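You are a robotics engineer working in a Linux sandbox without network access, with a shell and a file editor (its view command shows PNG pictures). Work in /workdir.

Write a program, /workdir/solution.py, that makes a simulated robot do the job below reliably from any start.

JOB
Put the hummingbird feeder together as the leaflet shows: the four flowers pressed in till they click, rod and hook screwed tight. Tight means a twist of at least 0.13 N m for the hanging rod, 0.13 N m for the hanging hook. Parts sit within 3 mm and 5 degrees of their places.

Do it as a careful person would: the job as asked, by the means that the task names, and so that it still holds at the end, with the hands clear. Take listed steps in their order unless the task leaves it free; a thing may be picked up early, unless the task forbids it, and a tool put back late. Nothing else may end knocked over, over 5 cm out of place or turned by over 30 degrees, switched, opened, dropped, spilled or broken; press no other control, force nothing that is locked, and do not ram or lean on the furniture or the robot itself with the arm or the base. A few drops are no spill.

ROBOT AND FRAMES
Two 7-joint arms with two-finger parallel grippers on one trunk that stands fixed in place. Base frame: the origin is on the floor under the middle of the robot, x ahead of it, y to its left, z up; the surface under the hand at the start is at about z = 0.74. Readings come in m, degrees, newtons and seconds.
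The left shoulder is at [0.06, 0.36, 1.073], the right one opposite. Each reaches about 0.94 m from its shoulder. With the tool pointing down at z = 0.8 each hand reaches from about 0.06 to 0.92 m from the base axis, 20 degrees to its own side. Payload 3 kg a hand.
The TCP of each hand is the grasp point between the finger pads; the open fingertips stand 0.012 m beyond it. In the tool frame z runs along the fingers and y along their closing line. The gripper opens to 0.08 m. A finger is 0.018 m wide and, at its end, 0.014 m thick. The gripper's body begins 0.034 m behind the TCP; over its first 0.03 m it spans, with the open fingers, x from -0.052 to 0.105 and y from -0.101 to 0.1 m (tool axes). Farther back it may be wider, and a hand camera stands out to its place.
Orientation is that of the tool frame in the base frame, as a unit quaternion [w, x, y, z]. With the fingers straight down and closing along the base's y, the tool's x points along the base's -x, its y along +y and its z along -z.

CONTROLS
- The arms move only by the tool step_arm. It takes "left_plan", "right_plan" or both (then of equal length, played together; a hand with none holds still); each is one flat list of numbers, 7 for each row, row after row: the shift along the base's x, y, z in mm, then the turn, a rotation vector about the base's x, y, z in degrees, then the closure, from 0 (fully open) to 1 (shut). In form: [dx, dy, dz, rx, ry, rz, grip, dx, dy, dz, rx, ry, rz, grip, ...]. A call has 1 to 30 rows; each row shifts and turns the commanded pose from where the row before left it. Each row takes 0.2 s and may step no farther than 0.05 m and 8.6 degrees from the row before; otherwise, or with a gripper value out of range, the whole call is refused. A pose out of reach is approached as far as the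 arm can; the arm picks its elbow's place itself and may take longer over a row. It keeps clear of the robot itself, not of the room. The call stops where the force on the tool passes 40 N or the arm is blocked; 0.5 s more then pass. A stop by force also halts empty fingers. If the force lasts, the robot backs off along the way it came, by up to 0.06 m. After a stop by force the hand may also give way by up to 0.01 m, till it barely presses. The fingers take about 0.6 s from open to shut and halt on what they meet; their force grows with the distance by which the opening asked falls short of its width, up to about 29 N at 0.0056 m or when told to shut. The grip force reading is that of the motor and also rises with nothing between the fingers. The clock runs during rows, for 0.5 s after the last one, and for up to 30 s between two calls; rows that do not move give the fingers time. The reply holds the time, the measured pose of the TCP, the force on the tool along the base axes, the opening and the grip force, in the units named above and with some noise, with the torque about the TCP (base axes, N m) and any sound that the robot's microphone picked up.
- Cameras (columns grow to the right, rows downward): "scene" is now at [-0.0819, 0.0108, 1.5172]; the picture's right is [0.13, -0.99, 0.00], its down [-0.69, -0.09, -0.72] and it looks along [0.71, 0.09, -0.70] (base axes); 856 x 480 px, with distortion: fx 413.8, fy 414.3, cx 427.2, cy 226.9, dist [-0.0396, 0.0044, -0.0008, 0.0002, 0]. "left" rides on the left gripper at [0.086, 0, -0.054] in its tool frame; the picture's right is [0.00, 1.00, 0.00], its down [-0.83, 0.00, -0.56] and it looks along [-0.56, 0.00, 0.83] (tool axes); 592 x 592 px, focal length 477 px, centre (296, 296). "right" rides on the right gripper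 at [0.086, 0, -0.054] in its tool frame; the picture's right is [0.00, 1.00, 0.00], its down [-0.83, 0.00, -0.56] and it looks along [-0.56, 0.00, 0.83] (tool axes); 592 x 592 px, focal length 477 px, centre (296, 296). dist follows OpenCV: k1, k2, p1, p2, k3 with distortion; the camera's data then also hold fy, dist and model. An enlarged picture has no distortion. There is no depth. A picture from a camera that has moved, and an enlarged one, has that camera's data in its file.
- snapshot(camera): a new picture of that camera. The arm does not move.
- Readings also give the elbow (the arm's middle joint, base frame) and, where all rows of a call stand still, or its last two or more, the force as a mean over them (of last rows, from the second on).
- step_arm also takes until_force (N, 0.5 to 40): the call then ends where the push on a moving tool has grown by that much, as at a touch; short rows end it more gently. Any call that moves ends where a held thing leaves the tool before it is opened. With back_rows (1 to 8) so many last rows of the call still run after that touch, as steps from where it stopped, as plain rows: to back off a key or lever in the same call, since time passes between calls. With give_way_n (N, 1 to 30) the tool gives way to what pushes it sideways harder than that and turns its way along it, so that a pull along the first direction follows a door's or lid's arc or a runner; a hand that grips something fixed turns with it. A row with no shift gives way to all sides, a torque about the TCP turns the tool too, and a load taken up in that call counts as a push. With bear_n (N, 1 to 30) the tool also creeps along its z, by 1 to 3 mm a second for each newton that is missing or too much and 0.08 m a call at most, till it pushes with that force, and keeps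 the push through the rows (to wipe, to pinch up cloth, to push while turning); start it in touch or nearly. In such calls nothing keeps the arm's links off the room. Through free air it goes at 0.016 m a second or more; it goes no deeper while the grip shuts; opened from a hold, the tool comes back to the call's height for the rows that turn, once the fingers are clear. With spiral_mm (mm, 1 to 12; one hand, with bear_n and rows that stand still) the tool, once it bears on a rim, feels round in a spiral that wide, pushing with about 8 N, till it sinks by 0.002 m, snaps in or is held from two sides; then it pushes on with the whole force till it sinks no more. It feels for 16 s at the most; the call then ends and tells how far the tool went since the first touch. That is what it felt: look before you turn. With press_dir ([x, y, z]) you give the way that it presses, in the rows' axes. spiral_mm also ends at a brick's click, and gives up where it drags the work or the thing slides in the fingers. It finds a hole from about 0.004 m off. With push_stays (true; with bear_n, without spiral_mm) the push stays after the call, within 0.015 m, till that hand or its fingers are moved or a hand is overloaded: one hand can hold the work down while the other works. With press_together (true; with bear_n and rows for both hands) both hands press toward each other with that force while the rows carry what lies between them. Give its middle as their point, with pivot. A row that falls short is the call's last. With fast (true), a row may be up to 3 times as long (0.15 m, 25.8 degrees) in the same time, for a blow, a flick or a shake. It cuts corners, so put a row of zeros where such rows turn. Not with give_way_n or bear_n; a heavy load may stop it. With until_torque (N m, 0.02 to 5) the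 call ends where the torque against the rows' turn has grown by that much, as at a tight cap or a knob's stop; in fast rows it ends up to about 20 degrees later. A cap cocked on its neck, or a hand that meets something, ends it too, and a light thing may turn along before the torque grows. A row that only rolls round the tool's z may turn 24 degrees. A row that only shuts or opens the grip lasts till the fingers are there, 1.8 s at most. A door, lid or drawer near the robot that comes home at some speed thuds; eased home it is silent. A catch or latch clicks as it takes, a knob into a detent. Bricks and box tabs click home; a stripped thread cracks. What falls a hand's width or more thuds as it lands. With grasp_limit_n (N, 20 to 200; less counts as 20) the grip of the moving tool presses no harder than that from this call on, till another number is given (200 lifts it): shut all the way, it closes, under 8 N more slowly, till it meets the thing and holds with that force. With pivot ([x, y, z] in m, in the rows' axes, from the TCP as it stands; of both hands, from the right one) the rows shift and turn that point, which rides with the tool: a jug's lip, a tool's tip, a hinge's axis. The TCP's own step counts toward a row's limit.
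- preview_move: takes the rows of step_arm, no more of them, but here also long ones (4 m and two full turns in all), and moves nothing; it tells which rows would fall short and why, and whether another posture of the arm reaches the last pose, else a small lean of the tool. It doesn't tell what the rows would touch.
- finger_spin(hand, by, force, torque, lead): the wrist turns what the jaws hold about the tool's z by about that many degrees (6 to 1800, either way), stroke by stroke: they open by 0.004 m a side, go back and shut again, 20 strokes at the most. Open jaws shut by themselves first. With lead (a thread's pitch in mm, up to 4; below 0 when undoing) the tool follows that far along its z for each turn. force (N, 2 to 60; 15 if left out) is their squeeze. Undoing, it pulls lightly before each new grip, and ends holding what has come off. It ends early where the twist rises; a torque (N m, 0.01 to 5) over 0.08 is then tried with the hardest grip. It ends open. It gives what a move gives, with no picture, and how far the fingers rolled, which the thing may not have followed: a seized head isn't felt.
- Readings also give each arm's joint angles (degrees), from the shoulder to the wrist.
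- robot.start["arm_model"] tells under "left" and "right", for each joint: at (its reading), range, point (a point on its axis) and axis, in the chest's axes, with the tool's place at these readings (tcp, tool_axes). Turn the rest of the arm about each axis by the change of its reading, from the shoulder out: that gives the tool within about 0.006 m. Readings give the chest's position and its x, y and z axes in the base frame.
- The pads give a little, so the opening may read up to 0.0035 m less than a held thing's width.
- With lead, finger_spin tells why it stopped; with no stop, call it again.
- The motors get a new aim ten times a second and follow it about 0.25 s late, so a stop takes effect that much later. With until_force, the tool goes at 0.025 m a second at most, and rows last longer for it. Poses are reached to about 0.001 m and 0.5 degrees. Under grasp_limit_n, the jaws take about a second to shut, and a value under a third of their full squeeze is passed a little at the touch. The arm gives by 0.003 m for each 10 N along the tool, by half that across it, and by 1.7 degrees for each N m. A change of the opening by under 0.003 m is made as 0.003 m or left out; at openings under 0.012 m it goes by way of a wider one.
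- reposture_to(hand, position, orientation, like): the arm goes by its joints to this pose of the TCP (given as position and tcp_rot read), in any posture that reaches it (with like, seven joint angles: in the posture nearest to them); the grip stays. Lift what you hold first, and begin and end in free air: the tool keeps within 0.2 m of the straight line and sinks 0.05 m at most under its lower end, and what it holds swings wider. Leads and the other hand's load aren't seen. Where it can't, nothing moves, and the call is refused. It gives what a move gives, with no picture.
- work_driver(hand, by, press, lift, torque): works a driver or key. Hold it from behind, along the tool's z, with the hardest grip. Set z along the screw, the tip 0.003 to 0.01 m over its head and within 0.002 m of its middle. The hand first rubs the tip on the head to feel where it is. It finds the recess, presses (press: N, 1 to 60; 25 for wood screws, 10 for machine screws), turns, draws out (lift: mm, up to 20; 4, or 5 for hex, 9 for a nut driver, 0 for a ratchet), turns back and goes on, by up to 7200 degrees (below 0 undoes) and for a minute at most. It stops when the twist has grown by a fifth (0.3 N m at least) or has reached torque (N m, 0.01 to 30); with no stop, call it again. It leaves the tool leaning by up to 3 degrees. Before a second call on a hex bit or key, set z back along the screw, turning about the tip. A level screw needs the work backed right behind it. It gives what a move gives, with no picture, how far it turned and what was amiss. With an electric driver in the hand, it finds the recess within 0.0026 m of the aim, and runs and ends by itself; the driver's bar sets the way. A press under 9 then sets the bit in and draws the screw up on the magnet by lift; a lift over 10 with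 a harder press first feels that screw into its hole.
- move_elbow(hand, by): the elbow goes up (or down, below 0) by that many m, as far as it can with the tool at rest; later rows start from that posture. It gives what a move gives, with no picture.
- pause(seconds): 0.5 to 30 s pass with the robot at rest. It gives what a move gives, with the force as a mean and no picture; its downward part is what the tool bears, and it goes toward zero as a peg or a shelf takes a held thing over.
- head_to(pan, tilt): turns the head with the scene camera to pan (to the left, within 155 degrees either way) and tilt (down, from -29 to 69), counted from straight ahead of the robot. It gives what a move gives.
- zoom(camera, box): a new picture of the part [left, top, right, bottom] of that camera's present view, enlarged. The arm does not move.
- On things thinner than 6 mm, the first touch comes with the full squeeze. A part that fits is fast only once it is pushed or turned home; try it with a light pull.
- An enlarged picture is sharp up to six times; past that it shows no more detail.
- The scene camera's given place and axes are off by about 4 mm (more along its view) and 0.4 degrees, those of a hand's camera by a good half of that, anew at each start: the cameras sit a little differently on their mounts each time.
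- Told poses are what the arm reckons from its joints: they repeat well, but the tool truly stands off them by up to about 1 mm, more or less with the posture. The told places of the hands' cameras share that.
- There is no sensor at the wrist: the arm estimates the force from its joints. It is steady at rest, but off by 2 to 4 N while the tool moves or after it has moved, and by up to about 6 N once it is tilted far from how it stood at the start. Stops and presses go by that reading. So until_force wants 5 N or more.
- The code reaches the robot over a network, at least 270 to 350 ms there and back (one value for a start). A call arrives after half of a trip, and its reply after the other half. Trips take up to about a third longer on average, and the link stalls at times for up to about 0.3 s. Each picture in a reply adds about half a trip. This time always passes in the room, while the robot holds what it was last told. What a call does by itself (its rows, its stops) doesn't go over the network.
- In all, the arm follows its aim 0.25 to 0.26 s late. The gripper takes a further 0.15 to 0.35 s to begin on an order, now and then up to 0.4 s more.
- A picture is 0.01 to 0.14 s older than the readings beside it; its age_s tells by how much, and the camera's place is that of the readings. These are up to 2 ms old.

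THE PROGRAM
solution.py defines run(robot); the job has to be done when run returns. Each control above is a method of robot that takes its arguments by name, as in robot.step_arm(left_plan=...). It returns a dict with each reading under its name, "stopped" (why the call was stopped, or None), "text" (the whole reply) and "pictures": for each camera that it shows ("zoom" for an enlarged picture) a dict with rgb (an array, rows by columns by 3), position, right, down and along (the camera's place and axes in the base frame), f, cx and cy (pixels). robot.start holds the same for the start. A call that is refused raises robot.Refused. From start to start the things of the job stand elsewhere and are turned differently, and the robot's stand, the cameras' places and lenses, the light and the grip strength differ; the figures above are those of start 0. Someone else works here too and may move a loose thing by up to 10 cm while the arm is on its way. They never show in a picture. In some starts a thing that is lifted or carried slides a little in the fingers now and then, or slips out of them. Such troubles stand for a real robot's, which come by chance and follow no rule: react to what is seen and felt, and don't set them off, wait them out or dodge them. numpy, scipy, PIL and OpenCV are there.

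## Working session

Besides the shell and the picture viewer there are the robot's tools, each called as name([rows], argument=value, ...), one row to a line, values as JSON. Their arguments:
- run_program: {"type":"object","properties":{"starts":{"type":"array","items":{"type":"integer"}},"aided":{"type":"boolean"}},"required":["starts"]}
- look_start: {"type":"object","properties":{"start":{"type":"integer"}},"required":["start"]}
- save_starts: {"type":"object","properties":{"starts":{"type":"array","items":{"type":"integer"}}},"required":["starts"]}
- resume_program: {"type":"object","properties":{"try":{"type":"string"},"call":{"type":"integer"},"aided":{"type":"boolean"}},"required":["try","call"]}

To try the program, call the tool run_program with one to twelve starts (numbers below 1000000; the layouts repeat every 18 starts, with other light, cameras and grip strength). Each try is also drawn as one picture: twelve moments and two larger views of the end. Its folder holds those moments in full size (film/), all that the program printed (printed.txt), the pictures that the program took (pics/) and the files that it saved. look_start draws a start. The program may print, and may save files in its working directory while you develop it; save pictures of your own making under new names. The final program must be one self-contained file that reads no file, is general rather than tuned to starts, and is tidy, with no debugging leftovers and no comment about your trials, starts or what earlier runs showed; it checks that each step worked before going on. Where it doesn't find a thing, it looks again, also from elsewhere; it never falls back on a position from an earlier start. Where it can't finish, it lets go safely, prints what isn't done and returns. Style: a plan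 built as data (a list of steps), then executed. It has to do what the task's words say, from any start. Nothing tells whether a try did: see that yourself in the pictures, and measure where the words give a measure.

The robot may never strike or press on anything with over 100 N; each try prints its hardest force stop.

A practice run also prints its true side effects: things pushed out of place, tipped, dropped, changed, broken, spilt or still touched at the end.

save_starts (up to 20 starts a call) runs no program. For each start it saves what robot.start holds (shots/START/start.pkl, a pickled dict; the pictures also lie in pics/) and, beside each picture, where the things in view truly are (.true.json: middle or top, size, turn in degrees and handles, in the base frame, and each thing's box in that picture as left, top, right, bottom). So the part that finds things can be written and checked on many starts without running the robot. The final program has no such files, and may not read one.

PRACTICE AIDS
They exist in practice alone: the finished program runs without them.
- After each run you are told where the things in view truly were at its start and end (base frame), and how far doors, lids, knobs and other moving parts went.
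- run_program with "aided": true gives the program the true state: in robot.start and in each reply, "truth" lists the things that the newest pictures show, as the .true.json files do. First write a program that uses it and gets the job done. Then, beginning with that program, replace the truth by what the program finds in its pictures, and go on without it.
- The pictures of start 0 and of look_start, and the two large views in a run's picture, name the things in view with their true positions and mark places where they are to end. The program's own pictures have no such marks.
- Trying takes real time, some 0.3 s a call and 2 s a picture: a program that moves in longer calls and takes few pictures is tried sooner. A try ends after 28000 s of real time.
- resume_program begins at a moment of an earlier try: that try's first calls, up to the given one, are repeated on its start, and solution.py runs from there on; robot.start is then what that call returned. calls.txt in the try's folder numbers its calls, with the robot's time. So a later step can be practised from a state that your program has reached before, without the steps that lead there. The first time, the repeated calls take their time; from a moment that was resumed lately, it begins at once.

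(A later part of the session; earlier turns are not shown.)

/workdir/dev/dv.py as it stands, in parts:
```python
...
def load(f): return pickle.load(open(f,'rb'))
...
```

```bash
cd /workdir; cat dev/p4_arm.py dev/p5_hand.py dev/x_common.py dev/dv.py dev/t_survey.py dev/x14.py
```

```text
# ---------------------------------------------------------------- arms

class Arm:
    """Kinematics of one arm, for whole batches of postures (degrees)."""
    EASY = np.array([0., 15., 0., 110., 0., 65., -45.])

    def __init__(self, model, chest):
        self.at = np.array(model["at"], float)
        self.low, self.high = np.array(model["range"], float).T
        self.points = np.array(model["point"], float) + chest
        axes = np.array(model["axis"], float)
        self.axes = axes / np.linalg.norm(axes, axis=1, keepdims=True)
        self.tcp = np.array(model["tcp"], float) + chest
        self.tool = Rot.from_matrix(np.array(model["tool_axes"], float).T).as_matrix()
        self.shoulder = self.points[0]

    def forward(self, q):
        """Tool place, tool axes, and a point and the axis of every joint."""
        angles = np.radians(np.atleast_2d(q) - self.at)
        n = len(angles)
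        R, t = np.tile(np.eye(3), (n, 1, 1)), np.zeros((n, 3))
        points, axes = np.zeros((n, 7, 3)), np.zeros((n, 7, 3))
        for j in range(7):
            points[:, j], axes[:, j] = R @ self.points[j] + t, R @ self.axes[j]
            k, a = skew(self.axes[j]), angles[:, j, None, None]
            R = R @ (np.eye(3) + np.sin(a) * k + (1 - np.cos(a)) * (k @ k))
            t = points[:, j] - R @ self.points[j]
        return R @ self.tcp + t, R @ self.tool, points, axes

    def solve(self, p, R, seed, rounds=50):
        """Postures near the seeds that reach the poses, and whether they do."""
        p, R = np.reshape(p, (-1, 3)), np.reshape(R, (-1, 3, 3))
        q = np.array(np.broadcast_to(seed, (len(p), 7)), float)
        weight = np.array([1, 1, 1, .3, .3, .3])
        for i in range(rounds + 1):
            p0, R0, points, axes = self.forward(q)
            turn = Rot.from_matrix(R @ R0.transpose(0, 2, 1)).as_rotvec()
            error = np.hstack([p - p0, turn]) * weight
            if i == rounds:
                break
            J = np.concatenate([np.cross(axes, p0[:, None] - points), axes], 2)
            J = J.transpose(0, 2, 1) * weight[:, None]
            inverse = J.transpose(0, 2, 1) @ np.linalg.inv(J @ J.transpose(0, 2, 1) + 2e-4 * np.eye(6))
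            step = np.degrees(inverse @ error[..., None])[..., 0]
            if i < rounds - 8:
                wish = (self.EASY - q) * [.02, 0, .08, 0, .05, 0, 0]
                wish += 0.5 * (np.clip(q, self.low + 25, self.high - 25) - q)
                step += wish - (inverse @ (J @ wish[..., None]))[..., 0]
            step *= np.minimum(1, 15 / (np.abs(step).max(1, keepdims=True) + 1e-9))
            q = np.clip(q + step, self.low + 1, self.high - 1)
        return q, np.linalg.norm(error, axis=1) < 1.5e-3

    def posture(self, p, R):
        """An elbow-up posture for every pose, and its room to the joint limits (degrees; below 0: none)."""
        p, R = np.reshape(p, (-1, 3)), np.reshape(R, (-1, 3, 3))
        best, room = np.zeros((len(p), 7)), np.full(len(p), -1.)
        for last in (-45., -150., 60.):
            todo = np.flatnonzero(room < 20)
            if not len(todo):
                break
            seed = self.EASY.copy()
            seed[6] = last
            q, ok = self.solve(p[todo], R[todo], seed)
            new = np.where(ok, self.room(q), -1.)
            better = new > room[todo]
            best[todo[better]], room[todo[better]] = q[better], new[better]
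        return best, room

    def room(self, q):
        gaps = np.minimum(q - self.low, self.high - q)
        gaps[..., 3] = np.minimum(gaps[..., 3], q[..., 3] - 30)
        return gaps.min(-1)


CAMERA = pose([0.086, 0, -0.054], turn(Y, -34.15) @ turn(UP, 90))
FOCAL, PIXELS = 476.7, 592
STILL = (np.zeros(3), np.zeros(3))


def box(x, y, z):
    """Centre and half size of a box given by its spans in mm."""
    spans = np.array([x, y, z], float) * MM
    return spans.mean(1), np.abs(spans[:, 1] - spans[:, 0]) / 2


def gripper_boxes(opening):
    """The gripper in its tool frame: two pads, two shanks, body, camera and wrist."""
    w = opening / MM / 2
    return [*(box((-9, 9), (s * w, s * (w + 14)), (-6, 12)) for s in (-1, 1)),
            *(box((-11, 11), (s * (w + 7), s * (w + 26)), (-34, -6)) for s in (-1, 1)),
            box((-23, 23), (-103, 103), (-60, -34)), box((-33, 33), (-105, 105), (-110, -55)),
            box((-53, -25), (-19, 19), (-86, -45)), box((70, 110), (-17, 17), (-84, -44)),
            box((25, 80), (-8, 8), (-105, -68)), box((-48, 48), (-48, 48), (-250, -100)),
            box((-48, 48), (-95, 95), (-160, -105))]


class Hand:
    """One arm with its gripper and camera."""

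    def __init__(self, link, name):
        self.link, self.name = link, name
        self.arm = Arm(link.state["arm_model"][name], np.array(link.state["chest position"]))
        self.mount = CAMERA
        self.aim = self.pose
        self.closure = 1 - min(self.opening, 0.08) / 0.08

    def read(self, what):
        return np.array(self.link.state[f"{self.name}_{what}"], float)

    @property
    def pose(self):
        w, *xyz = self.read("tcp_rot")
        return pose(self.read("position"), Rot.from_quat([*xyz, w]).as_matrix())

    @property
    def opening(self):
        return float(self.read("opening"))

    def rows(self, rows, **options):
        """Plays rows of (shift in m, turn in degrees) with the grip as it is."""
        plan = [float(v) for shift, spin in rows for v in (*(np.asarray(shift) / MM), *spin, self.closure)]
        reply = self.link.call("step_arm", **{f"{self.name}_plan": plan}, **options)
        for shift, spin in rows:
            self.aim = pose(place(self.aim) + shift, Rot.from_rotvec(spin, degrees=True).as_matrix() @ axes(self.aim))
        shift, spin = difference(self.pose, self.aim)
        astray = rows[-1] is STILL and (norm(shift) > (3 + 0.6 * norm(self.read("force"))) * MM or norm(spin) > 3)
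        if reply["stopped"] or astray or "bear_n" in options or "give_way_n" in options:
            self.aim = self.pose
        return reply

    def step(self, shift, spin=(0, 0, 0), pace=0.03, **options):
        """A straight move; `pace` is the longest row."""
        count = int(max(1, np.ceil(norm(shift) / pace), np.ceil(norm(spin) / 7)))
        rows = [(np.divide(shift, count), np.divide(spin, count))] * count + [STILL] * 2
        for first in range(0, len(rows), 30):
            reply = self.rows(rows[first:first + 30], **options)
            if reply["stopped"]:
                break
        return reply

    def move(self, T, **options):
        return self.step(*difference(self.aim, T), **options)

    def settle(self, T):
        """Moves to a pose in free air and trims what is left."""
        self.move(T)
        shift, spin = difference(self.pose, T)
        if 0.3 * MM < norm(shift) < 1.5 * MM:
            self.step(shift)

    def jaws(self, opening, force=200):
        self.closure = float(np.clip(1 - opening / 0.08, 0, 1))
        return self.rows([STILL], grasp_limit_n=force)

    def repose(self, T, q):
        x, y, z, w = Rot.from_matrix(axes(T)).as_quat()
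        reply = self.link.call("reposture_to", hand=self.name, position=place(T).tolist(),
                               orientation=[float(v) for v in (w, x, y, z)], like=[float(v) for v in q])
        self.aim = self.pose
        return reply

    def screens(self):
        return [(self.pose @ pose(centre), half + 0.5 * MM) for centre, half in gripper_boxes(self.opening)[:4]]

    def look(self, centre=None, radius=None, screens=()):
        """A picture; with a centre, enlarged to show that much around it."""
        camera = self.pose @ self.mount
        if centre is None:
            picture = self.link.call("snapshot", camera=self.name)["pictures"][self.name]
        else:
            local = carry(inverse(camera), centre)
            half = np.clip(FOCAL * radius * norm(local) / local[2] ** 2, 50, PIXELS / 2)
            middle = np.clip(PIXELS / 2 + FOCAL * local[:2] / local[2], half, PIXELS - half)
            corners = [int(round(v)) for v in (*(middle - half), *(middle + half))]
            picture = self.link.call("zoom", camera=self.name, box=corners)["pictures"]["zoom"]
        return View(picture, camera, self.screens() + list(screens))

    def calibrate(self):
        """Finds how the camera sits on the gripper from the edges of the finger pads."""
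        self.mount = CAMERA
        view, pads = self.look(), pads_shape(self.opening)
        view.screens = []
        starts = [shifted(self.pose, axes(view.camera) @ way * 4 * MM) for way in (0 * X, X, -X, Y, -Y)]
        best = max((fit(pads, T, [view], (5, 5, 5, .15, .15, .2)) for T in starts), key=lambda f: f.score)
        self.mount = inverse(best.pose) @ view.camera
        return best.score


class Link:
    """The robot and its latest readings."""

    def __init__(self, robot):
        self.robot, self.state = robot, dict(robot.start)

    def call(self, control, **arguments):
        try:
            reply = getattr(self.robot, control)(**arguments)
        except self.robot.Refused as refusal:
            raise Trouble(f"{control} was refused: {refusal}") from refusal
        self.state.update(reply)
        return reply


import pickle
np.set_printoptions(precision=4,suppress=True,linewidth=160)
def brief(r,h):
    keep=[l for l in r['text'].split('\n') if not l.startswith(('left','right','chest','head')) or l.startswith(tuple(h+'_'+k for k in('pos','force','wrist','open','finger')))]
    return ' | '.join(keep).replace(h+'_','')
NS=[0]
def keep(view,name,items=()):
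    NS[0]+=1
    pickle.dump(dict(pic=dict(rgb=view.rgb,f=view.f,cx=view.centre[0]+.5,cy=view.centre[1]+.5),camera=view.camera,screens=view.screens,items=[(s.name,T) for s,T in items]),open(f'k{NS[0]:03d}_{name}.pkl','wb'))
    im=view.rgb[:,:,::-1].copy()
    for shape,T in items:
        for pts,n,ft in edges(shape,T,view):
            for u in view.project(pts): cv2.circle(im,tuple(np.round(u*16).astype(int)),12,(255,255,0),-1,cv2.LINE_AA,4)
    cv2.imwrite(f'k{NS[0]:03d}_{name}.png',im)
def setup(robot):
    L=Link(robot); H={h:Hand(L,h) for h in HANDS}
    return L,H['left'],H['right']
def truth(L,name): return [t for t in L.state['truth'] if name in t['name']]
def goto(h,T):
    q,room=h.arm.posture(place(T),axes(T)); assert room[0]>0,('unreachable',place(T)); h.repose(T,q[0])
def see(h,shape,T,name,doubt=FREE,radius=None,**kw):
    v=h.look(carry(T,shape.middle),radius or shape.radius*1.3+0.004); f=fit(shape,T,[v],doubt,**kw); keep(v,name,[(shape,f.pose)])
    print(name,place(f.pose),axis(f.pose),round(f.score,2)); return f.pose
def down(yaw=0,tilt=0): return turn(UP,yaw)@turn(Y,-tilt)@DOWN
def save(L,l,r,name,**kw):
    pickle.dump(dict(model=L.state['arm_model'],mounts=(l.mount,r.mount),aims=(l.aim,r.aim),closures=(l.closure,r.closure),**kw),open(name+'.pkl','wb'))
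    print('SAVED',name,'clock',L.state['clock'])
def restore(robot,f):
    S=pickle.load(open(f,'rb')); L=Link(robot); L.state['arm_model']=S['model']; L.call('pause',seconds=.5)
    l,r=[Hand(L,h) for h in HANDS]; l.mount,r.mount=S['mounts']; l.closure,r.closure=S['closures']; l.aim,r.aim=S['aims']
    return L,l,r,S
def tr(L,name):
    L.call('snapshot',camera='scene'); L.call('pause',seconds=.5); return truth(L,name)
def P(tag,rep,h): print(tag,brief(rep,h.name))
import sys,pickle,glob,os
sys.path.insert(0,'/workdir/dev')
for f in sorted(glob.glob('/workdir/dev/p[1-8]_*.py')): exec(compile(open(f).read(),f,'exec'))
from mont import mont
np.set_printoptions(precision=4,suppress=True,linewidth=160)
def load(f): return pickle.load(open(f,'rb'))
def draw(view,items,crop=None):
    im=(255*(np.clip(view.rgb[:,:,::-1],0,255)/255.)**0.8).astype(np.uint8).copy()
    for shape,T in items:
        for pts,n,ft in edges(shape,T,view):
            for u in view.project(pts): cv2.circle(im,tuple(np.round(u*16).astype(int)),12,(255,255,0),-1,cv2.LINE_AA,4)
    return im
def V(d,b=1.): return View(d['pic'],d['camera'],d['screens'],b)
def bal(d):
    im=cv2.blur(d['pic']['rgb'][:400].astype(np.float32),(5,5))+1; return TABLE_HUE/np.median((im/im[...,1:2]).reshape(-1,3),0)
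def survey_data(s): return load(glob.glob(f'/workdir/runs/02[345]_start{s}/survey.pkl')[0])
def scatter(sets,xr,yr,size=560,step=.2,xs=None):
    im=np.full((size,size,3),255,np.uint8); f=lambda x,y:(((np.asarray(x)-xr[0])/(xr[1]-xr[0])*size).astype(int),(size-(np.asarray(y)-yr[0])/(yr[1]-yr[0])*size).astype(int))
    for x in np.arange(xr[0],xr[1],xs or step): u=int(f(x,0)[0]); cv2.line(im,(u,0),(u,size),(220,220,220)); cv2.putText(im,f'{x:.1f}',(u,size-4),0,.35,(0,0,0))
    for y in np.arange(yr[0],yr[1],step): v=int(f(0,y)[1]); cv2.line(im,(0,v),(size,v),(220,220,220)); cv2.putText(im,f'{y:.1f}',(0,v),0,.35,(0,0,0))
    for x,y,c in sets:
        u,v=f(x,y); k=(u>=0)&(u<size)&(v>=0)&(v<size); im[v[k],u[k]]=c
    return im
import sys,time; exec(open('/workdir/dev/dv.py').read())
WORLD={}
for s in map(int,sys.argv[2:]):
    SS=survey_data(s); B=[bal(w) for w in SS[0]['wide']]; t0=time.time(); line_=f'{s:2d}'; known=[]
    for shape,k in ((BOARD,0),(DISH,1),(COVER,1)):
        W=[V(w,b) for w,b in zip(SS[k]['wide'],B)]
        known.append(Thing(shape,best_fit(shape,flat_guesses(shape,W,SS[k]['centre']),W,STANDING,reaches=(10,7,5,3,2,1.5,1.5),slack=1.5).pose))
    S=SS[0]; W=[V(w,b) for w,b in zip(S['wide'],B)]; tried=[]; ims=[]
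    want=[FLOWER]*4+[ROD,HOOK,MOAT]
    for colour in ('yellow','red'):
        while any(w.colour==colour for w in want):
            L=[p for p in lumps(colour,W,S['centre'],known) if all(norm(p.mean(0)-q)>.02 for q in tried)]
            if not L: break
            p=(L[0].min(0)+L[0].max(0))/2; tried.append(L[0].mean(0))
            t,zz=min(S['zooms'],key=lambda z:norm(z[0]['centre']-p)); d=norm(t['centre']-p)
            Z=[V(z,b) for z,b in zip(zz,B)] if d<.035 else W
            Z=[z.among(known,colour,p) for z in Z]
            k=recognise({w for w in want if w.colour==colour},Z,p)
            if not k: line_+=f' | none d{d/MM:.0f}'; continue
            tl=angle(axis(k.pose),UP); good=k.shape.name in t['name'] and d<.035 and abs(tl-t['tilt'])<6
            line_+=f" | {k.shape.name[:4]} {k.score:.2f} {tl-t['tilt']:.0f}"+('' if good else f" BAD d{d/MM:.0f} n{len(L[0])} {t['name'][-6:]} {tl:.0f}/{t['tilt']}")
            known.append(k); want.remove(k.shape)
            if k.score<.8: ims+=[draw(v,[(k.shape,k.pose)]) for v in fit(k.shape,k.pose,Z,(.01,)*6).views]
    print(line_,'MISSING',[w.name for w in want],round(time.time()-t0),flush=True)
    pickle.dump(([(k.shape.name,k.pose) for k in known],ims),open(f'dev/world{s}.pkl','wb'))
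def pack(v): return dict(pic=dict(rgb=v.rgb,f=v.f,cx=v.centre[0]+.5,cy=v.centre[1]+.5),camera=v.camera,screens=v.screens)
def run(robot):
    L,l,r=setup(robot)
    print(round(l.calibrate(),2),round(r.calibrate(),2))
    out=[]
    for c in ((.73,-.1),(.73,.28)):
        c=np.array([*c,TABLE])
        for h,az in ((r,-130),(l,130)) if c[1]<0 else ((l,130),(r,-130)):
            goto(h,pose(c+turn(UP,az)@X*.2+UP*.375,down(az-180)))
        L.call('pause',seconds=.5)
        S=dict(centre=c,wide=[],zooms=[],truth={})
        for h in (l,r):
            S['wide'].append(pack(h.look())); L.call('pause',seconds=.5)
            S['truth'].update({t['name']+str(np.round(t['centre'],2)):t for t in L.state['truth']})
        for t in S['truth'].values():
            n=t['name']
            rad=.04 if 'flower' in n else .085 if 'rod' in n else .055 if 'hook' in n or 'moat' in n else .11 if 'dish' in n or 'cover' in n else 0
            if rad and (rad<.1)==(c[1]<0) and 'cloth' not in n:
                S['zooms'].append((t,[pack(h.look(np.array(t['centre']),rad)) for h in (l,r)]))
        out.append(S)
    pickle.dump(out,open('survey.pkl','wb'))
```

```bash
cd /workdir; cat dev/x15.py; echo ------; cat dev/x13.py; echo -----; cat dev/x12.py; ls runs; ls runs/026_start0; cat dev/mont.py
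```

```text
def run(robot):
    L,l,r=setup(robot)
    c=np.array([.60,0,.93])
    for tl,roll in ((70,0),(90,0),(70,90)):
        Rl=turn(X,-tl)@down(90); Rr=turn(X,tl)@down(-90+roll)
        Tl=pose(c-Rl[:,2]*.012+Y*.006,Rl); Tr=pose(c-Rr[:,2]*.012-Y*.006,Rr)
        print(tl,roll,Rl[:,2],Rl[:,0],[h.arm.posture(place(T),axes(T)) for h,T in ((l,Tl),(r,Tr))])
        l.jaws(.009); r.jaws(.035)
        try:
            goto(l,shifted(Tl,Y*.1+UP*.05)); goto(r,shifted(Tr,-Y*.1+UP*.05))
            l.move(Tl); r.move(shifted(Tr,-Y*.05))
            rep=r.move(Tr,until_force=8); print([x[:200] for x in rep['text'].split('\n') if not x.startswith(('left_','right_','chest','head','clock'))], difference(r.pose,Tr)[0])
            rep=r.jaws(.016); rep=l.jaws(.03); print(rep['stopped'],l.opening,r.opening)
            keep(r.look(),'h')
            l.step(Y*.1); r.step(-Y*.1); l.step(UP*.05); r.step(UP*.05)
        except (Trouble,AssertionError) as e: print('fail',e)
------
def yaws(L): 
    t=tr(L,'rod')+truth(L,'dish'); return [a['centre'] for a in t], (t[0]['yaw']-t[1]['yaw'])%360 if len(t)>1 else None
def extra(rep): return [x[:300] for x in rep['text'].split('\n') if not x.startswith(('left_','right_','chest','head','clock'))]
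def run(robot):
    L,l,r,S=restore(robot,'/workdir/runs/013_start1/F.pkl'); r.aim=r.pose; l.aim=l.pose
    def back(y0):
        r.aim=r.pose; r.jaws(.05); r.step(UP*.003)
        yaw=np.degrees(np.arctan2(*(axes(r.pose)@-X)[1::-1])); r.step(0*X,UP*((y0-yaw+90)%360-90))
        c=np.array(tr(L,'rod')[0]['centre'][:2]); r.settle(pose([*c,.792+.0965],down(y0))); return c
    def series(n,deg,**kw):
        v=[]
        for i in range(n):
            rep=r.rows([(0*X,-UP*deg/2)]*2,**kw); v.append(r.read('wrist_torque')[2])
            if extra(rep): print(extra(rep))
        return np.round(np.mean(v[3:]),3),np.round(np.std(v[3:]),2),np.array(v),r.read('force')
    back(150); print('air',series(18,4))
    for B in (8,18,30):
        back(150); r.jaws(0); r.rows([STILL]*4,bear_n=B,push_stays=True)
        print(B,series(18,4,bear_n=B,push_stays=True),yaws(L))
    c=back(150)
    for az,tilt in ((128,42),):
        cy=truth(L,'cover')[0]['yaw']; sp=(cy+45-83)%90+83; print('spot',sp)
        s,co=np.sin(np.radians(tilt)),np.cos(np.radians(tilt)); o=turn(UP,az)@X; z=-s*o-co*UP; x=co*o-s*UP; R=np.c_[x,np.cross(z,x),z]
        T=pose([*(c+(turn(UP,sp)@X)[:2]*.048),.799],R)
        l.jaws(0); goto(l,shifted(T,o*.1+UP*.1)); print(extra(l.move(shifted(T,UP*.01)))); l.step(-UP*.03,until_force=5)
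        P('bear',l.rows([STILL]*4,bear_n=25,push_stays=True,press_dir=[0,0,-1]),l)
        for lim in (20,200):
            back(150); r.jaws(0,lim); print('helper',lim,series(16,3),yaws(L))
        r.jaws(.05)
        for zz in (.889,.965):
            print(extra(r.move(pose([*c,zz],down(az)))))
            for sg in (1,-1):
                rep=L.call('preview_move',right_plan=[0,0,0,0,0,sg*8.,0]*14); print(zz,sg,extra(rep),[k for k in rep if k not in robot.start])
        for sg in (1,-1):
            r.move(pose([*c,.965],down(az)))
            rep=r.rows([(0*X,sg*UP*8)]*14+[STILL]*2); print(sg,extra(rep),rep['stopped'],[k for k in rep if k not in robot.start],r.read('joint angles'),difference(r.pose,pose([*c,.965],down(az))))
-----
def shot(h,name):
    v=h.look(); pickle.dump(dict(rgb=v.rgb,f=v.f,cx=v.centre[0]+.5,cy=v.centre[1]+.5,tool=h.pose,mount=h.mount,opening=h.opening,hand=h.name,truth=h.link.state['truth']),open(f'{name}.pkl','wb'))
def run(robot):
    L,l,r=setup(robot)
    print(l.calibrate(),r.calibrate())
    for h in (l,r): shot(h,'pads_'+h.name)
    r.move(pose([.45,-.42,1.0],DOWN))
    t=truth(L,'cover')[0] if truth(L,'cover') else tr(L,'cover')[0]
    l.jaws(.06)
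    for _ in range(4):
        C=pose(t['centre'][:2]+[TABLE],turn(UP,t['yaw']))
        l.move(pose(place(C)+[0,0,.12],DOWN)); C=see(l,COVER,C,'cover',STANDING)
        t=tr(L,'cover')[0]
        if norm(place(C)[:2]-t['centre'][:2])>.003: continue
        G=pose(place(C)+[0,0,.0265],DOWN); l.move(shifted(G,UP*.02)); l.move(G,until_force=8)
        l.jaws(0); l.step(UP*.085)
        if l.opening>.01: break
        l.jaws(.06); t=tr(L,'cover')[0]
    W=np.array([.57,.16,TABLE]); l.move(pose(W+[0,0,.11],DOWN)); l.move(pose(W+[0,0,.033],DOWN)); l.step(-UP*.012,until_force=6); l.jaws(.08); l.step(UP*.05)
    for h,yaws in ((l,(-150,-60,30,100)),(r,(-60,30,120,200))):
        for yaw in yaws:
            for z in (.06,.13):
                T=pose(W+[0,0,z],down(yaw))
                if z==.06 and yaw==yaws[0]: goto(h,shifted(T,UP*.08))
                h.move(T); shot(h,f'cal_{h.name}_{yaw}_{z}')
        h.step(UP*.08); goto(h,pose([.45,.45 if h is l else -.42,1.0],DOWN))
    # how close may the hands work
    for az,tilt in ((128,42),(100,42),(160,42),(128,35)):
        s,co=np.sin(np.radians(tilt)),np.cos(np.radians(tilt)); o=turn(UP,az)@X; z=-s*o-co*UP; x=co*o-s*UP; R=np.c_[x,np.cross(z,x),z]
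        T=pose([*(W+o*.048)[:2],.792],R); print('helper',az,tilt,l.arm.posture(place(T),R))
        goto(l,shifted(T,o*.05+UP*.1)); l.move(T)
        for zz in (.889,.965):
            goto(r,pose([*W[:2],zz+.05],down(az))); r.move(pose([*W[:2],zz],down(az))); print(zz,'at',place(r.pose),r.read('joint angles'))
            for sg in (1,-1):
                rep=L.call('preview_move',right_plan=[0,0,0,0,0,sg*8.,0]*14); print(sg,[x[:330] for x in rep['text'].split('\n') if not x.startswith(('left_','right_','chest','head','clock'))],[k for k in rep if k not in robot.start])
        r.step(UP*.06); r.move(pose([.5,-.1,1.02],down(az))); l.step(o*.05+UP*.1)
002_start1
003_start0
003_start1
004_start0
005_start0
005_start1
006_start1
007_start1
008_start1
009_start1
010_start1
011_start1
012_start1
013_start1
014_start1
015_start1
016_start1
017_start1
018_start1
019_start1
020_start1
021_start1
021_start2
021_start3
021_start4
022_start1
023_start0
024_start1
024_start2
024_start3
024_start4
024_start5
024_start6
024_start7
024_start8
024_start9
025_start10
025_start11
025_start12
025_start13
025_start14
025_start15
025_start16
025_start17
026_start0
calls.txt
film
film.png
k001_h.pkl
k001_h.png
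k002_h.pkl
k002_h.png
k003_h.pkl
k003_h.png
pics
printed.txt
solution.py
import sys,cv2,numpy as np,os
def mont(files,out='/workdir/v.png',cols=3,size=592,flip=True):
    ims=[]
    for f in files:
        im=cv2.imread(f) if isinstance(f,str) else f
        if flip: im=im[::-1,::-1].copy()
        s=size/max(im.shape[:2]); im=cv2.resize(im,None,fx=s,fy=s,interpolation=cv2.INTER_AREA)
        c=np.zeros((size,size,3),np.uint8); c[:im.shape[0],:im.shape[1]]=im[:size,:size]
        if isinstance(f,str): cv2.putText(c,os.path.basename(f)[:-4],(5,18),0,0.55,(0,255,0),1)
        ims.append(c)
    while len(ims)%cols: ims.append(np.zeros_like(ims[0]))
    cv2.imwrite(out,np.vstack([np.hstack(ims[i:i+cols]) for i in range(0,len(ims),cols)]))
if __name__=='__main__':
    mont(sys.argv[4:],cols=int(sys.argv[1]),size=int(sys.argv[2]),flip=sys.argv[3]=='1')
```

View /workdir/start0/pics/000_scene.png

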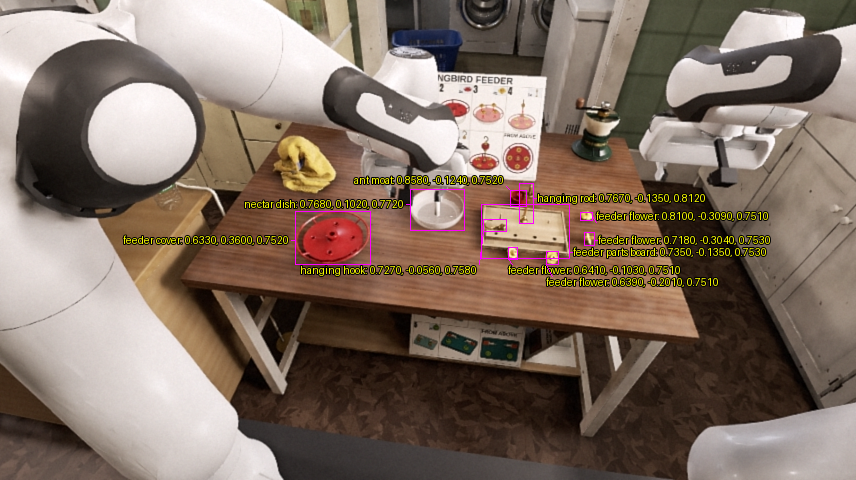

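```bash
cd /workdir; ls shots/0 shots/0/pics; python3 - <<'E'
import json,glob
names=set()
for s in range(18):
    for f in glob.glob(f'shots/{s}/pics/*.true.json'):
        d=json.load(open(f)); 
        for t in (d if isinstance(d,list) else d.get('things',d)): names.add(t['name'] if isinstance(t,dict) else t)
print(names)
E
cat dev/rect.py; cat dev/x9.py | head -60
```

```text
shots/0:
pics
start.pkl

shots/0/pics:
000_left.json
000_left.png
000_left.true.json
000_right.json
000_right.png
000_right.true.json
000_scene.json
000_scene.png
000_scene.true.json
{'hanging rod', 'nectar dish', 'feeder parts board', 'feeder cover', 'ant moat', 'feeder flower', 'hanging hook'}
import sys,pickle,cv2,numpy as np
sys.path.insert(0,'/workdir/dev')
from base import project
def rect(f,O,e1,e2,r1,r2,s):
    pic=pickle.load(open(f,'rb')); O=np.array(O,float)
    if e1 is None:
        d=O-pic['position']; d[2]=0; d/=np.linalg.norm(d); e1=np.cross(d,[0,0,1])
    a=np.arange(r1[0],r1[1],1/s); b=np.arange(r2[1],r2[0],-1/s)
    P=O+(a[None,:,None]*np.array(e1)+b[:,None,None]*np.array(e2))/1000
    uv=(project(pic,P)-0.5).astype(np.float32)
    im=cv2.remap(pic['rgb'][:,:,::-1].copy(),uv[...,0],uv[...,1],cv2.INTER_CUBIC); im=(255*(im/255.)**0.7).astype(np.uint8)
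    g=5 if s>6 else 10
    for x in range(int(np.ceil(r1[0]/g))*g,r1[1],g):
        for y in range(int(np.ceil(r2[0]/g))*g,r2[1],g):
            u,v=int((x-r1[0])*s),int((r2[1]-y)*s); cv2.circle(im,(u,v),1,(0,255,0),-1)
            if x==int(np.ceil(r1[0]/g))*g: cv2.putText(im,str(y),(u,v),0,0.4,(255,255,0),1)
            if y==int(np.ceil(r2[0]/g))*g and x%10==0: cv2.putText(im,str(x),(u,v),0,0.4,(255,255,0),1)
    return im
def row(ims):
    h=max(i.shape[0] for i in ims); return np.hstack([np.pad(i,((0,h-i.shape[0]),(0,4),(0,0))) for i in ims])
def col(ims):
    w=max(i.shape[1] for i in ims); return np.vstack([np.pad(i,((0,4),(0,w-i.shape[1]),(0,0))) for i in ims])
if __name__=='__main__':
    Z=[0,0,1];a=np.radians(-43)
    r=rect('runs/005_start1/rod_2.pkl',[.767,-.135,.748],None,Z,(-20,20),(-8,135),7)
    h=rect('runs/003_start1/hook_1.pkl',[.671,-.219,.748],[np.cos(a),np.sin(a),0],Z,(-25,25),(-5,65),8)
    m=rect('runs/005_start1/moat_1.pkl',[.767,-.073,.748],None,Z,(-30,30),(-15,42),7.5)
    d=rect('runs/003_start0/dish_1.pkl',[.768,.102,.74],None,Z,(-80,80),(-20,70),6)
    c=rect('runs/003_start0/cover_1.pkl',[.633,.36,.74],None,Z,(-100,100),(-30,60),4.8)
    cv2.imwrite('v.png',row([r,col([h,m]),col([d,c])]))
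def yaws(L,a='rod',b='dish'): 
    t=tr(L,a)+truth(L,b); return [(a['name'][-4:],a['centre'],a['yaw']) for a in t], (t[0]['yaw']-t[1]['yaw'])%360 if len(t)>1 else None
def run(robot):
    L,l,r,S=restore(robot,'/workdir/runs/016_start1/G.pkl'); G=S['G']
    for i in range(6):
        r.jaws(0); a=r.read('wrist_torque')[2]; r.rows([(0*X,-UP*2.)]*4); b=r.read('wrist_torque')[2]; r.jaws(.03); c=r.read('wrist_torque')[2]; L.call('pause',seconds=.5); d=r.read('wrist_torque')[2]
        print(i,a,b,c,d,'twist',round(b-c,2),yaws(L)[1]); r.move(G)
        if b-c>.3: break
    l.aim=l.pose; l.step(UP*.02); l.step(turn(UP,128)@X*.1+UP*.1); goto(l,pose([.45,.45,1.0],DOWN))
    r.jaws(.06); r.step(UP*.06); Rd=see(r,ROD,pose([*place(G)[:2],.792]),'rod',(5,5,.3,.2,.2,.1)); print(yaws(L))
    r.move(pose([.6,.05,1.0],down(15)))
    for _ in range(4):
        t=tr(L,'moat')[0]; M=pose(t['centre'][:2]+[.748])
        r.jaws(.08); r.move(pose(place(M)+[0,0,.22],down(90))); M=see(r,MOAT,M,'moat',(5,5,.3,.3,.3,.1))
        if norm(place(M)[:2]-tr(L,'moat')[0]['centre'][:2])>.003: continue
        print(r.arm.posture(place(M)+[0,0,.02],down(90)))
        r.move(pose(place(M)+[0,0,.14],down(90))); keep(r.look(),'moatnear'); break
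    save(L,l,r,'H',Rd=Rd,M=M)
```

```bash
cd /workdir; python3 - <<'E'
import cv2,numpy as np
ims=[cv2.imread(f'shots/{s}/pics/000_scene.png')[40:360,150:750] for s in range(18)]
ims=[cv2.resize(i,None,fx=.66,fy=.66,interpolation=cv2.INTER_AREA) for i in ims]
for s,i in enumerate(ims): cv2.putText(i,str(s),(5,20),0,.7,(0,255,0),2)
ims+= [ims[0]*0]*2
cv2.imwrite('v.png',np.vstack([np.hstack(ims[i:i+4]) for i in range(0,20,4)]))
E
```

```text
(no output)
```

View /workdir/v.png

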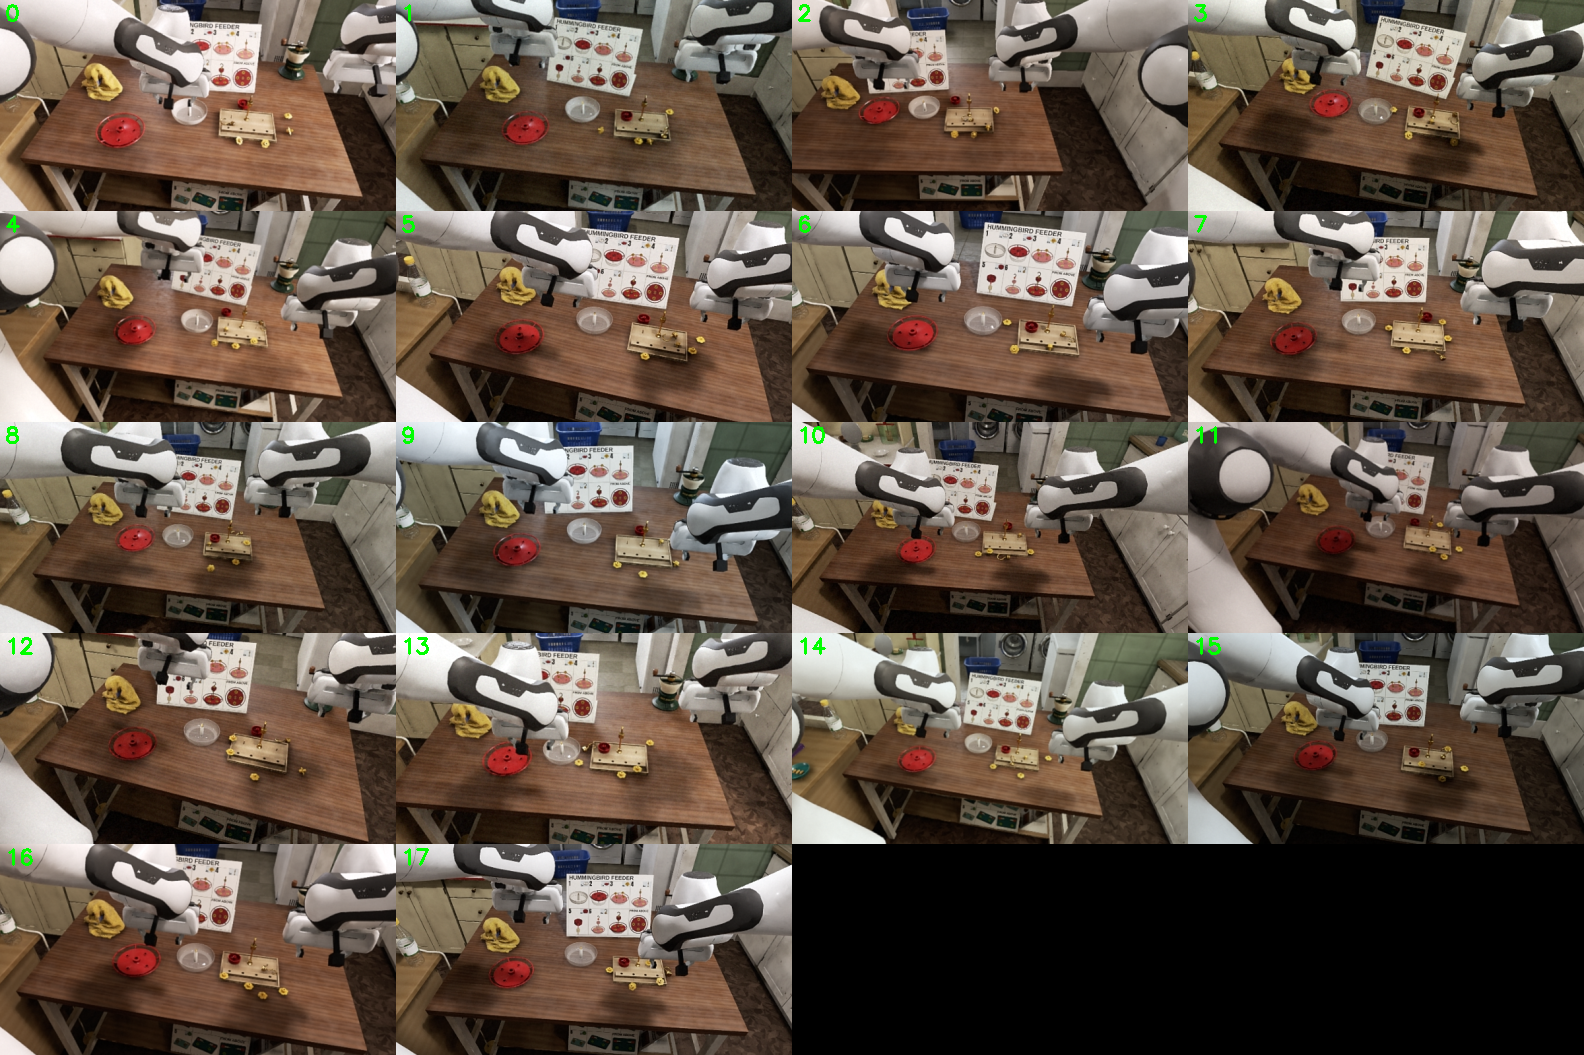

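```bash
cd /workdir; for r in 016 017 018 019 022; do echo == $r; cut -c1-260 runs/${r}_start1/printed.txt | head -40; done; cat runs/026_start0/calls.txt | cut -c1-150 | head -30
```

```text
== 016
rod [0.5913 0.1229 0.7919] [-0.0002  0.0002  1.    ] 0.65
touch clock: 642.7 | position: [0.5615, 0.1606, 0.7921] | force: [-2.1, -2.7, 1.0] | wrist_torque: [-0.04, -0.09, 0.16] | opening: 0.0 | finger_force: 31.7 | stopped in row 1 (left hand): the force on the tool changed by as much as was asked; the commanded pos
bear clock: 644.4 | position: [0.5614, 0.1606, 0.7916] | force: [-6.2, -1.2, 25.9] | wrist_torque: [-0.06, -0.14, 0.13] | opening: 0.0 | finger_force: 31.6
rod [0.5908 0.1233 0.7918] [0.0006 0.0007 1.    ] 0.54
SAVED G clock 646.5
([(' rod', [0.592, 0.123, 0.856], -43.0), ('dish', [0.592, 0.123, 0.772], 26.0)], 291.0)
None clock: 677.7 | position: [0.5907, 0.1232, 0.8873] | force: [0.6, -0.2, 1.3] | wrist_torque: [-0.07, 0.12, 0.11] | opening: 0.0316 | finger_force: 0.0 | fingers rolled: 47.0 | strokes: 4 | stopped: it turns too hard, or the strokes slip, at about 0.42 N m
([(' rod', [0.592, 0.121, 0.857], -48.0), ('dish', [0.592, 0.121, 0.772], 24.0)], 288.0)
0.1 clock: 696.9 | position: [0.5902, 0.1218, 0.8877] | force: [1.0, 0.3, 0.9] | wrist_torque: [-0.18, 0.18, 0.19] | opening: 0.0319 | finger_force: 0.0 | fingers rolled: 2.0 | strokes: 2 | stopped: the twist at the wrist rose to the torque asked for
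([(' rod', [0.592, 0.121, 0.857], -48.0), ('dish', [0.592, 0.121, 0.772], 24.0)], 288.0)
0.15 clock: 714.0 | position: [0.59, 0.1222, 0.8879] | force: [1.5, 0.8, 0.4] | wrist_torque: [-0.3, 0.1, 0.02] | opening: 0.0319 | finger_force: 0.1 | fingers rolled: 2.0 | strokes: 2 | stopped: the twist at the wrist rose to the torque asked for
([(' rod', [0.592, 0.121, 0.857], -48.0), ('dish', [0.592, 0.121, 0.772], 24.0)], 288.0)
0.2 clock: 732.5 | position: [0.5902, 0.122, 0.8881] | force: [0.9, 1.1, 2.2] | wrist_torque: [-0.1, 0.2, 0.04] | opening: 0.0319 | finger_force: 0.0 | fingers rolled: 1.0 | strokes: 2 | stopped: the twist at the wrist rose to the torque asked for
([(' rod', [0.592, 0.121, 0.857], -48.0), ('dish', [0.592, 0.121, 0.772], 24.0)], 288.0)
0.3 clock: 744.0 | position: [0.591, 0.1227, 0.8885] | force: [1.6, 1.1, 2.4] | wrist_torque: [-0.14, 0.06, 0.04] | opening: 0.0201 | finger_force: 17.4 | fingers rolled: 40.0 | strokes: 1 | stopped: the arm has no room for the strokes
([(' rod', [0.591, 0.121, 0.857], -49.0), ('dish', [0.592, 0.121, 0.772], 23.0)], 288.0)
0.4 clock: 756.7 | position: [0.5902, 0.1236, 0.8877] | force: [2.6, 0.4, 2.0] | wrist_torque: [-0.18, 0.16, 0.19] | opening: 0.0201 | finger_force: 15.9 | fingers rolled: 40.0 | strokes: 1 | stopped: the arm has no room for the strokes
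([(' rod', [0.591, 0.12, 0.856], -53.0), ('dish', [0.592, 0.12, 0.772], 23.0)], 284.0)
0.3 clock: 766.9 | position: [0.5906, 0.1226, 0.8882] | force: [1.4, -1.1, 1.1] | wrist_torque: [0.06, 0.11, -0.08] | opening: 0.0195 | finger_force: 43.1 | stopped in row 5 (right hand): the torque grew by the amount asked; the commanded pose is now the measu
-84.4 ([(' rod', [0.592, 0.122, 0.857], -57.0), ('dish', [0.592, 0.121, 0.772], 24.0)], 279.0)
0.4 clock: 780.6 | position: [0.5905, 0.1227, 0.8885] | force: [1.1, 0.3, 0.8] | wrist_torque: [-0.09, 0.1, 0.32] | opening: 0.0198 | finger_force: 43.6
-55.5 ([(' rod', [0.591, 0.12, 0.856], -70.0), ('dish', [0.591, 0.12, 0.772], 22.0)], 268.0)
0.5 clock: 794.2 | position: [0.5901, 0.1219, 0.888] | force: [0.9, -1.7, 1.5] | wrist_torque: [-0.12, 0.06, -0.07] | opening: 0.0198 | finger_force: 43.1 | stopped in row 11 (right hand): the torque grew by the amount asked; the commanded pose is now the meas
-69.8 ([(' rod', [0.591, 0.121, 0.857], -70.0), ('dish', [0.591, 0.121, 0.772], 22.0)], 268.0)
0.6 clock: 808.6 | position: [0.5905, 0.1231, 0.8879] | force: [-1.1, -1.1, 0.7] | wrist_torque: [0.0, 0.12, 0.17] | opening: 0.0201 | finger_force: 42.9
-55.5 ([(' rod', [0.591, 0.121, 0.856], -72.0), ('dish', [0.591, 0.12, 0.772], 21.0)], 267.0)
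0.8 clock: 822.1 | position: [0.5906, 0.1231, 0.8886] | force: [-0.6, -1.4, 0.3] | wrist_torque: [-0.08, 0.19, 0.04] | opening: 0.0198 | finger_force: 42.4
-55.0 ([(' rod', [0.591, 0.121, 0.856], -72.0), ('dish', [0.591, 0.12, 0.772], 21.0)], 267.0)
1.0 clock: 836.4 | position: [0.5896, 0.123, 0.8882] | force: [-0.7, -1.3, 0.2] | wrist_torque: [-0.11, 0.12, 0.17] | opening: 0.0201 | finger_force: 43.2
-55.2 ([(' rod', [0.59, 0.121, 0.856], -74.0), ('dish', [0.591, 0.12, 0.772], 20.0)], 266.0)
== 017
0 0.08 0.38 0.0 0.01 twist 0.38 287.0
rod [0.5908 0.1222 0.7919] [ 0.0004 -0.0013  1.    ] 0.65
([(' rod', [0.592, 0.122, 0.856], -48.0), ('dish', [0.592, 0.122, 0.772], 25.0)], 287.0)
moat [ 0.7671 -0.0723  0.7479] [-0.0003 -0.0014  1.    ] 0.73
(array([[ 20.3411,  63.5426,   2.7835,  63.488 ,  -3.1225,  53.0361, -66.5367]]), array([33.488]))
SAVED H clock 690.4
== 018
grip clock: 698.7 | position: [0.7682, -0.0745, 0.7654] | force: [1.7, 0.0, 7.2] | wrist_torque: [-0.14, 0.03, 0.03] | opening: 0.0493 | finger_force: 42.9
lift clock: 701.2 | position: [0.7673, -0.074, 0.793] | force: [1.1, 1.0, 0.4] | wrist_torque: [-0.04, 0.1, -0.12] | opening: 0.0493 | finger_force: 43.5
lift clock: 704.0 | position: [0.7671, -0.0746, 0.982] | force: [0.6, 0.7, 1.5] | wrist_torque: [-0.2, 0.09, -0.13] | opening: 0.0493 | finger_force: 43.5
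[[ 0.0001 -1.     -0.0071 -0.0014]
 [-0.9999  0.0001 -0.0156  0.0015]
 [ 0.0156  0.0071 -0.9999  0.0174]
 [ 0.      0.      0.      1.    ]]
held [ 0.7678 -0.0724  0.9638] [-0.0349 -0.0107  0.9993] 0.81
[[-0.0002 -1.      0.0022 -0.0021]
 [-0.9997  0.0002  0.0236 -0.0005]
 [-0.0236 -0.0022 -0.9997  0.0182]
 [ 0.      0.      0.      1.    ]]
down clock: 711.4 | position: [0.5933, 0.1191, 0.9381] | force: [0.0, 0.9, 1.4] | wrist_torque: [-0.13, 0.16, 0.04] | opening: 0.0493 | finger_force: 42.9 | stopped in row 3 (right hand): the force on the tool changed by as much as was asked; the commanded pos
foot [ 0.0003 -0.0012 -0.0003]
spiral clock: 728.9 | position: [0.5944, 0.1205, 0.9384] | force: [-0.6, -2.8, 8.5] | wrist_torque: [-0.05, 0.21, 0.0] | opening: 0.0493 | finger_force: 42.6 | the right tool went since the first touch: [0.0011, 0.0012, 0.0004]
foot [ 0.0015  0.0002 -0.    ]
([('moat', [0.614, 0.09, 0.789], 141.0, 180), (' rod', [0.592, 0.122, 0.856], -48.0, 0)], 189.0)
moat [0.5928 0.1205 0.8854] [-0.0002  0.0001  1.    ] 0.05
[[ 0.7333  0.6799 -0.0015  0.6714]
 [-0.6799  0.7333  0.0013 -0.2226]
 [ 0.002   0.0001  1.      0.7479]
 [ 0.      0.      0.      1.    ]] 0.8584116744376453
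grip clock: 755.3 | position: [0.6723, -0.2224, 0.8026] | force: [0.8, 0.2, 1.8] | wrist_torque: [-0.05, 0.06, -0.02] | opening: 0.0037 | finger_force: 43.1
lift clock: 758.3 | position: [0.6719, -0.2226, 1.0223] | force: [0.9, 0.8, 2.4] | wrist_torque: [-0.31, 0.27, -0.07] | opening: 0.0037 | finger_force: 43.3
[[ 1.      0.0022  0.0002 -0.0006]
 [ 0.0022 -1.      0.0057  0.0004]
 [ 0.0002 -0.0057 -1.      0.0547]
 [ 0.      0.      0.      1.    ]]
held [ 0.6706 -0.2219  0.9672] [ 0.0256 -0.0117  0.9996] 0.95
[[ 0.9995  0.0092  0.0289 -0.0016]
 [ 0.0093 -1.     -0.0032  0.    ]
 [ 0.0289  0.0035 -0.9996  0.0551]
 [ 0.      0.      0.      1.    ]]
([('hook', [0.671, -0.222, 0.998], -43.0, 0), ('dish', [0.592, 0.122, 0.772], 24.0, 0)], 293.0)
[  29.5   35.4   17.    79.3  -10.6   66.9 -142.3]
down clock: 771.6 | position: [0.5936, 0.1231, 0.9752] | force: [0.7, 0.4, 1.8] | wrist_torque: [-0.04, 0.25, 0.03] | opening: 0.0037 | finger_force: 42.7 | stopped in row 6 (right hand): the force on the tool changed by as much as was asked; the commanded pos
foot [ 0.0009  0.0006 -0.0005] ([('hook', [0.593, 0.123, 0.951], 10.0, 0), (' rod', [0.592, 0.122, 0.856], -48.0, 0)], 58.0)
spiral clock: 791.6 | position: [0.5958, 0.1219, 0.971] | force: [-0.7, 0.7, 7.0] | wrist_torque: [0.06, 0.03, -0.11] | opening: 0.0034 | finger_force: 43.3 | the right tool went since the first touch: [0.0021, -0.001, -0.0006]
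foot [ 0.0035 -0.0005 -0.0047] ([('hook', [0.595, 0.122, 0.947], 9.0, 0), (' rod', [0.594, 0.122, 0.857], -46.0, 0)], 55.0)
SAVED I clock 793.6
== 019
0 0.0 [-0.1 -0.6  0.7] 0.0 -27.3 ([('dish', [0.56, 0.168, 0.772], 15.0)], None)
Traceback (most recent call last):
  File "solution.py", line 630, in run
    if abs((y[0][1][2]-d0+180)%360-180)>15: break
            ~~~~^^^
IndexError: list index out of range
== 022
["right joints allow a turn about the tool's z of: [240.0, -120.0]"]
["right joints allow a turn about the tool's z of: [240.0, -130.0]"]
["right joints allow a turn about the tool's z of: [230.0, -130.0]"]
["right joints allow a turn about the tool's z of: [230.0, -140.0]"]
["right joints allow a turn about the tool's z of: [230.0, -140.0]"]
["right joints allow a turn about the tool's z of: [220.0, -140.0]"]
["right joints allow a turn about the tool's z of: [220.0, -150.0]"]
["right joints allow a turn about the tool's z of: [210.0, -150.0]"]
["right joints allow a turn about the tool's z of: [210.0, -160.0]"]
["right joints allow a turn about the tool's z of: [210.0, -160.0]"]
["right joints allow a turn about the tool's z of: [200.0, -160.0]"]
["right joints allow a turn about the tool's z of: [200.0, -170.0]"]
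["right joints allow a turn about the tool's z of: [190.0, -170.0]"]
["right joints allow a turn about the tool's z of: [190.0, -180.0]"]
["right joints allow a turn about the tool's z of: [190.0, -180.0]"]
["right joints allow a turn about the tool's z of: [180.0, -180.0]"]
["right joints allow a turn about the tool's z of: [180.0, -190.0]"]
["right joints allow a turn about the tool's z of: [170.0, -190.0]"]
air (np.float64(0.064), np.float64(0.06), array([-0.01,  0.11,  0.01,  0.07,  0.13, -0.01,  0.06,  0.02,  0.2 , -0.05,  0.05,  0.13,  0.06,  0.06,  0.05,  0.15,  0.03,  0.01]), array([ 0.9, -1. , 11.5]))
["right joints allow a turn about the tool's z of: [240.0, -130.0]"]
["right joints allow a turn about the tool's z of: [240.0, -130.0]"]
["right joints allow a turn about the tool's z of: [230.0, -130.0]"]
["right joints allow a turn about the tool's z of: [230.0, -140.0]"]
["right joints allow a turn about the tool's z of: [220.0, -140.0]"]
["right joints allow a turn about the tool's z of: [220.0, -150.0]"]
["right joints allow a turn about the tool's z of: [220.0, -150.0]"]
["right joints allow a turn about the tool's z of: [210.0, -150.0]"]
["right joints allow a turn about the tool's z of: [210.0, -160.0]"]
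["right joints allow a turn about the tool's z of: [200.0, -160.0]"]
["right joints allow a turn about the tool's z of: [200.0, -170.0]"]
["right joints allow a turn about the tool's z of: [200.0, -170.0]"]
["right joints allow a turn about the tool's z of: [190.0, -170.0]"]
["right joints allow a turn about the tool's z of: [190.0, -180.0]"]
["right joints allow a turn about the tool's z of: [180.0, -180.0]"]
["right joints allow a turn about the tool's z of: [180.0, -180.0]"]
["right joints allow a turn about the tool's z of: [180.0, -190.0]"]
["right joints allow a turn about the tool's z of: [170.0, -190.0]"]
8 (np.float64(0.123), np.float64(0.09), array([-0.06,  0.16,  0.14,  0.3 ,  0.2 ,  0.09,  0.23,  0.04,  0.16,  0.13, -0.02,  0.14,  0.12,  0.26,  0.03, -0.01,  0.11,  0.06]), array([2.5, 0.7, 7.6])) ([[0.591, 0.124, 0.856], [0.591, 0.124, 0.772]], 291.0)
["right joints allow a turn about the tool's z of: [240.0, -130.0]"]
["right joints allow a turn about the tool's z of: [240.0, -130.0]"]
1 1.4 s step_arm
2 2.8 s step_arm
3 5.8 s reposture_to
4 8.8 s reposture_to
5 10.8 s step_arm
6 12.7 s step_arm
7 15.9 s step_arm
8 17.4 s step_arm
9 19.2 s step_arm
10 19.6 s snapshot
11 21.9 s step_arm
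12 24.0 s step_arm
13 25.6 s step_arm
14 27.3 s step_arm
15 28.6 s step_arm
16 30.4 s step_arm
17 31.9 s reposture_to
18 33.3 s reposture_to
19 35.4 s step_arm
20 37.2 s step_arm
21 40.5 s step_arm
22 41.9 s step_arm
23 43.4 s step_arm
24 43.8 s snapshot
25 46.0 s step_arm
26 48.1 s step_arm
27 49.7 s step_arm
28 51.4 s step_arm
29 52.9 s step_arm
30 54.4 s step_arm
```

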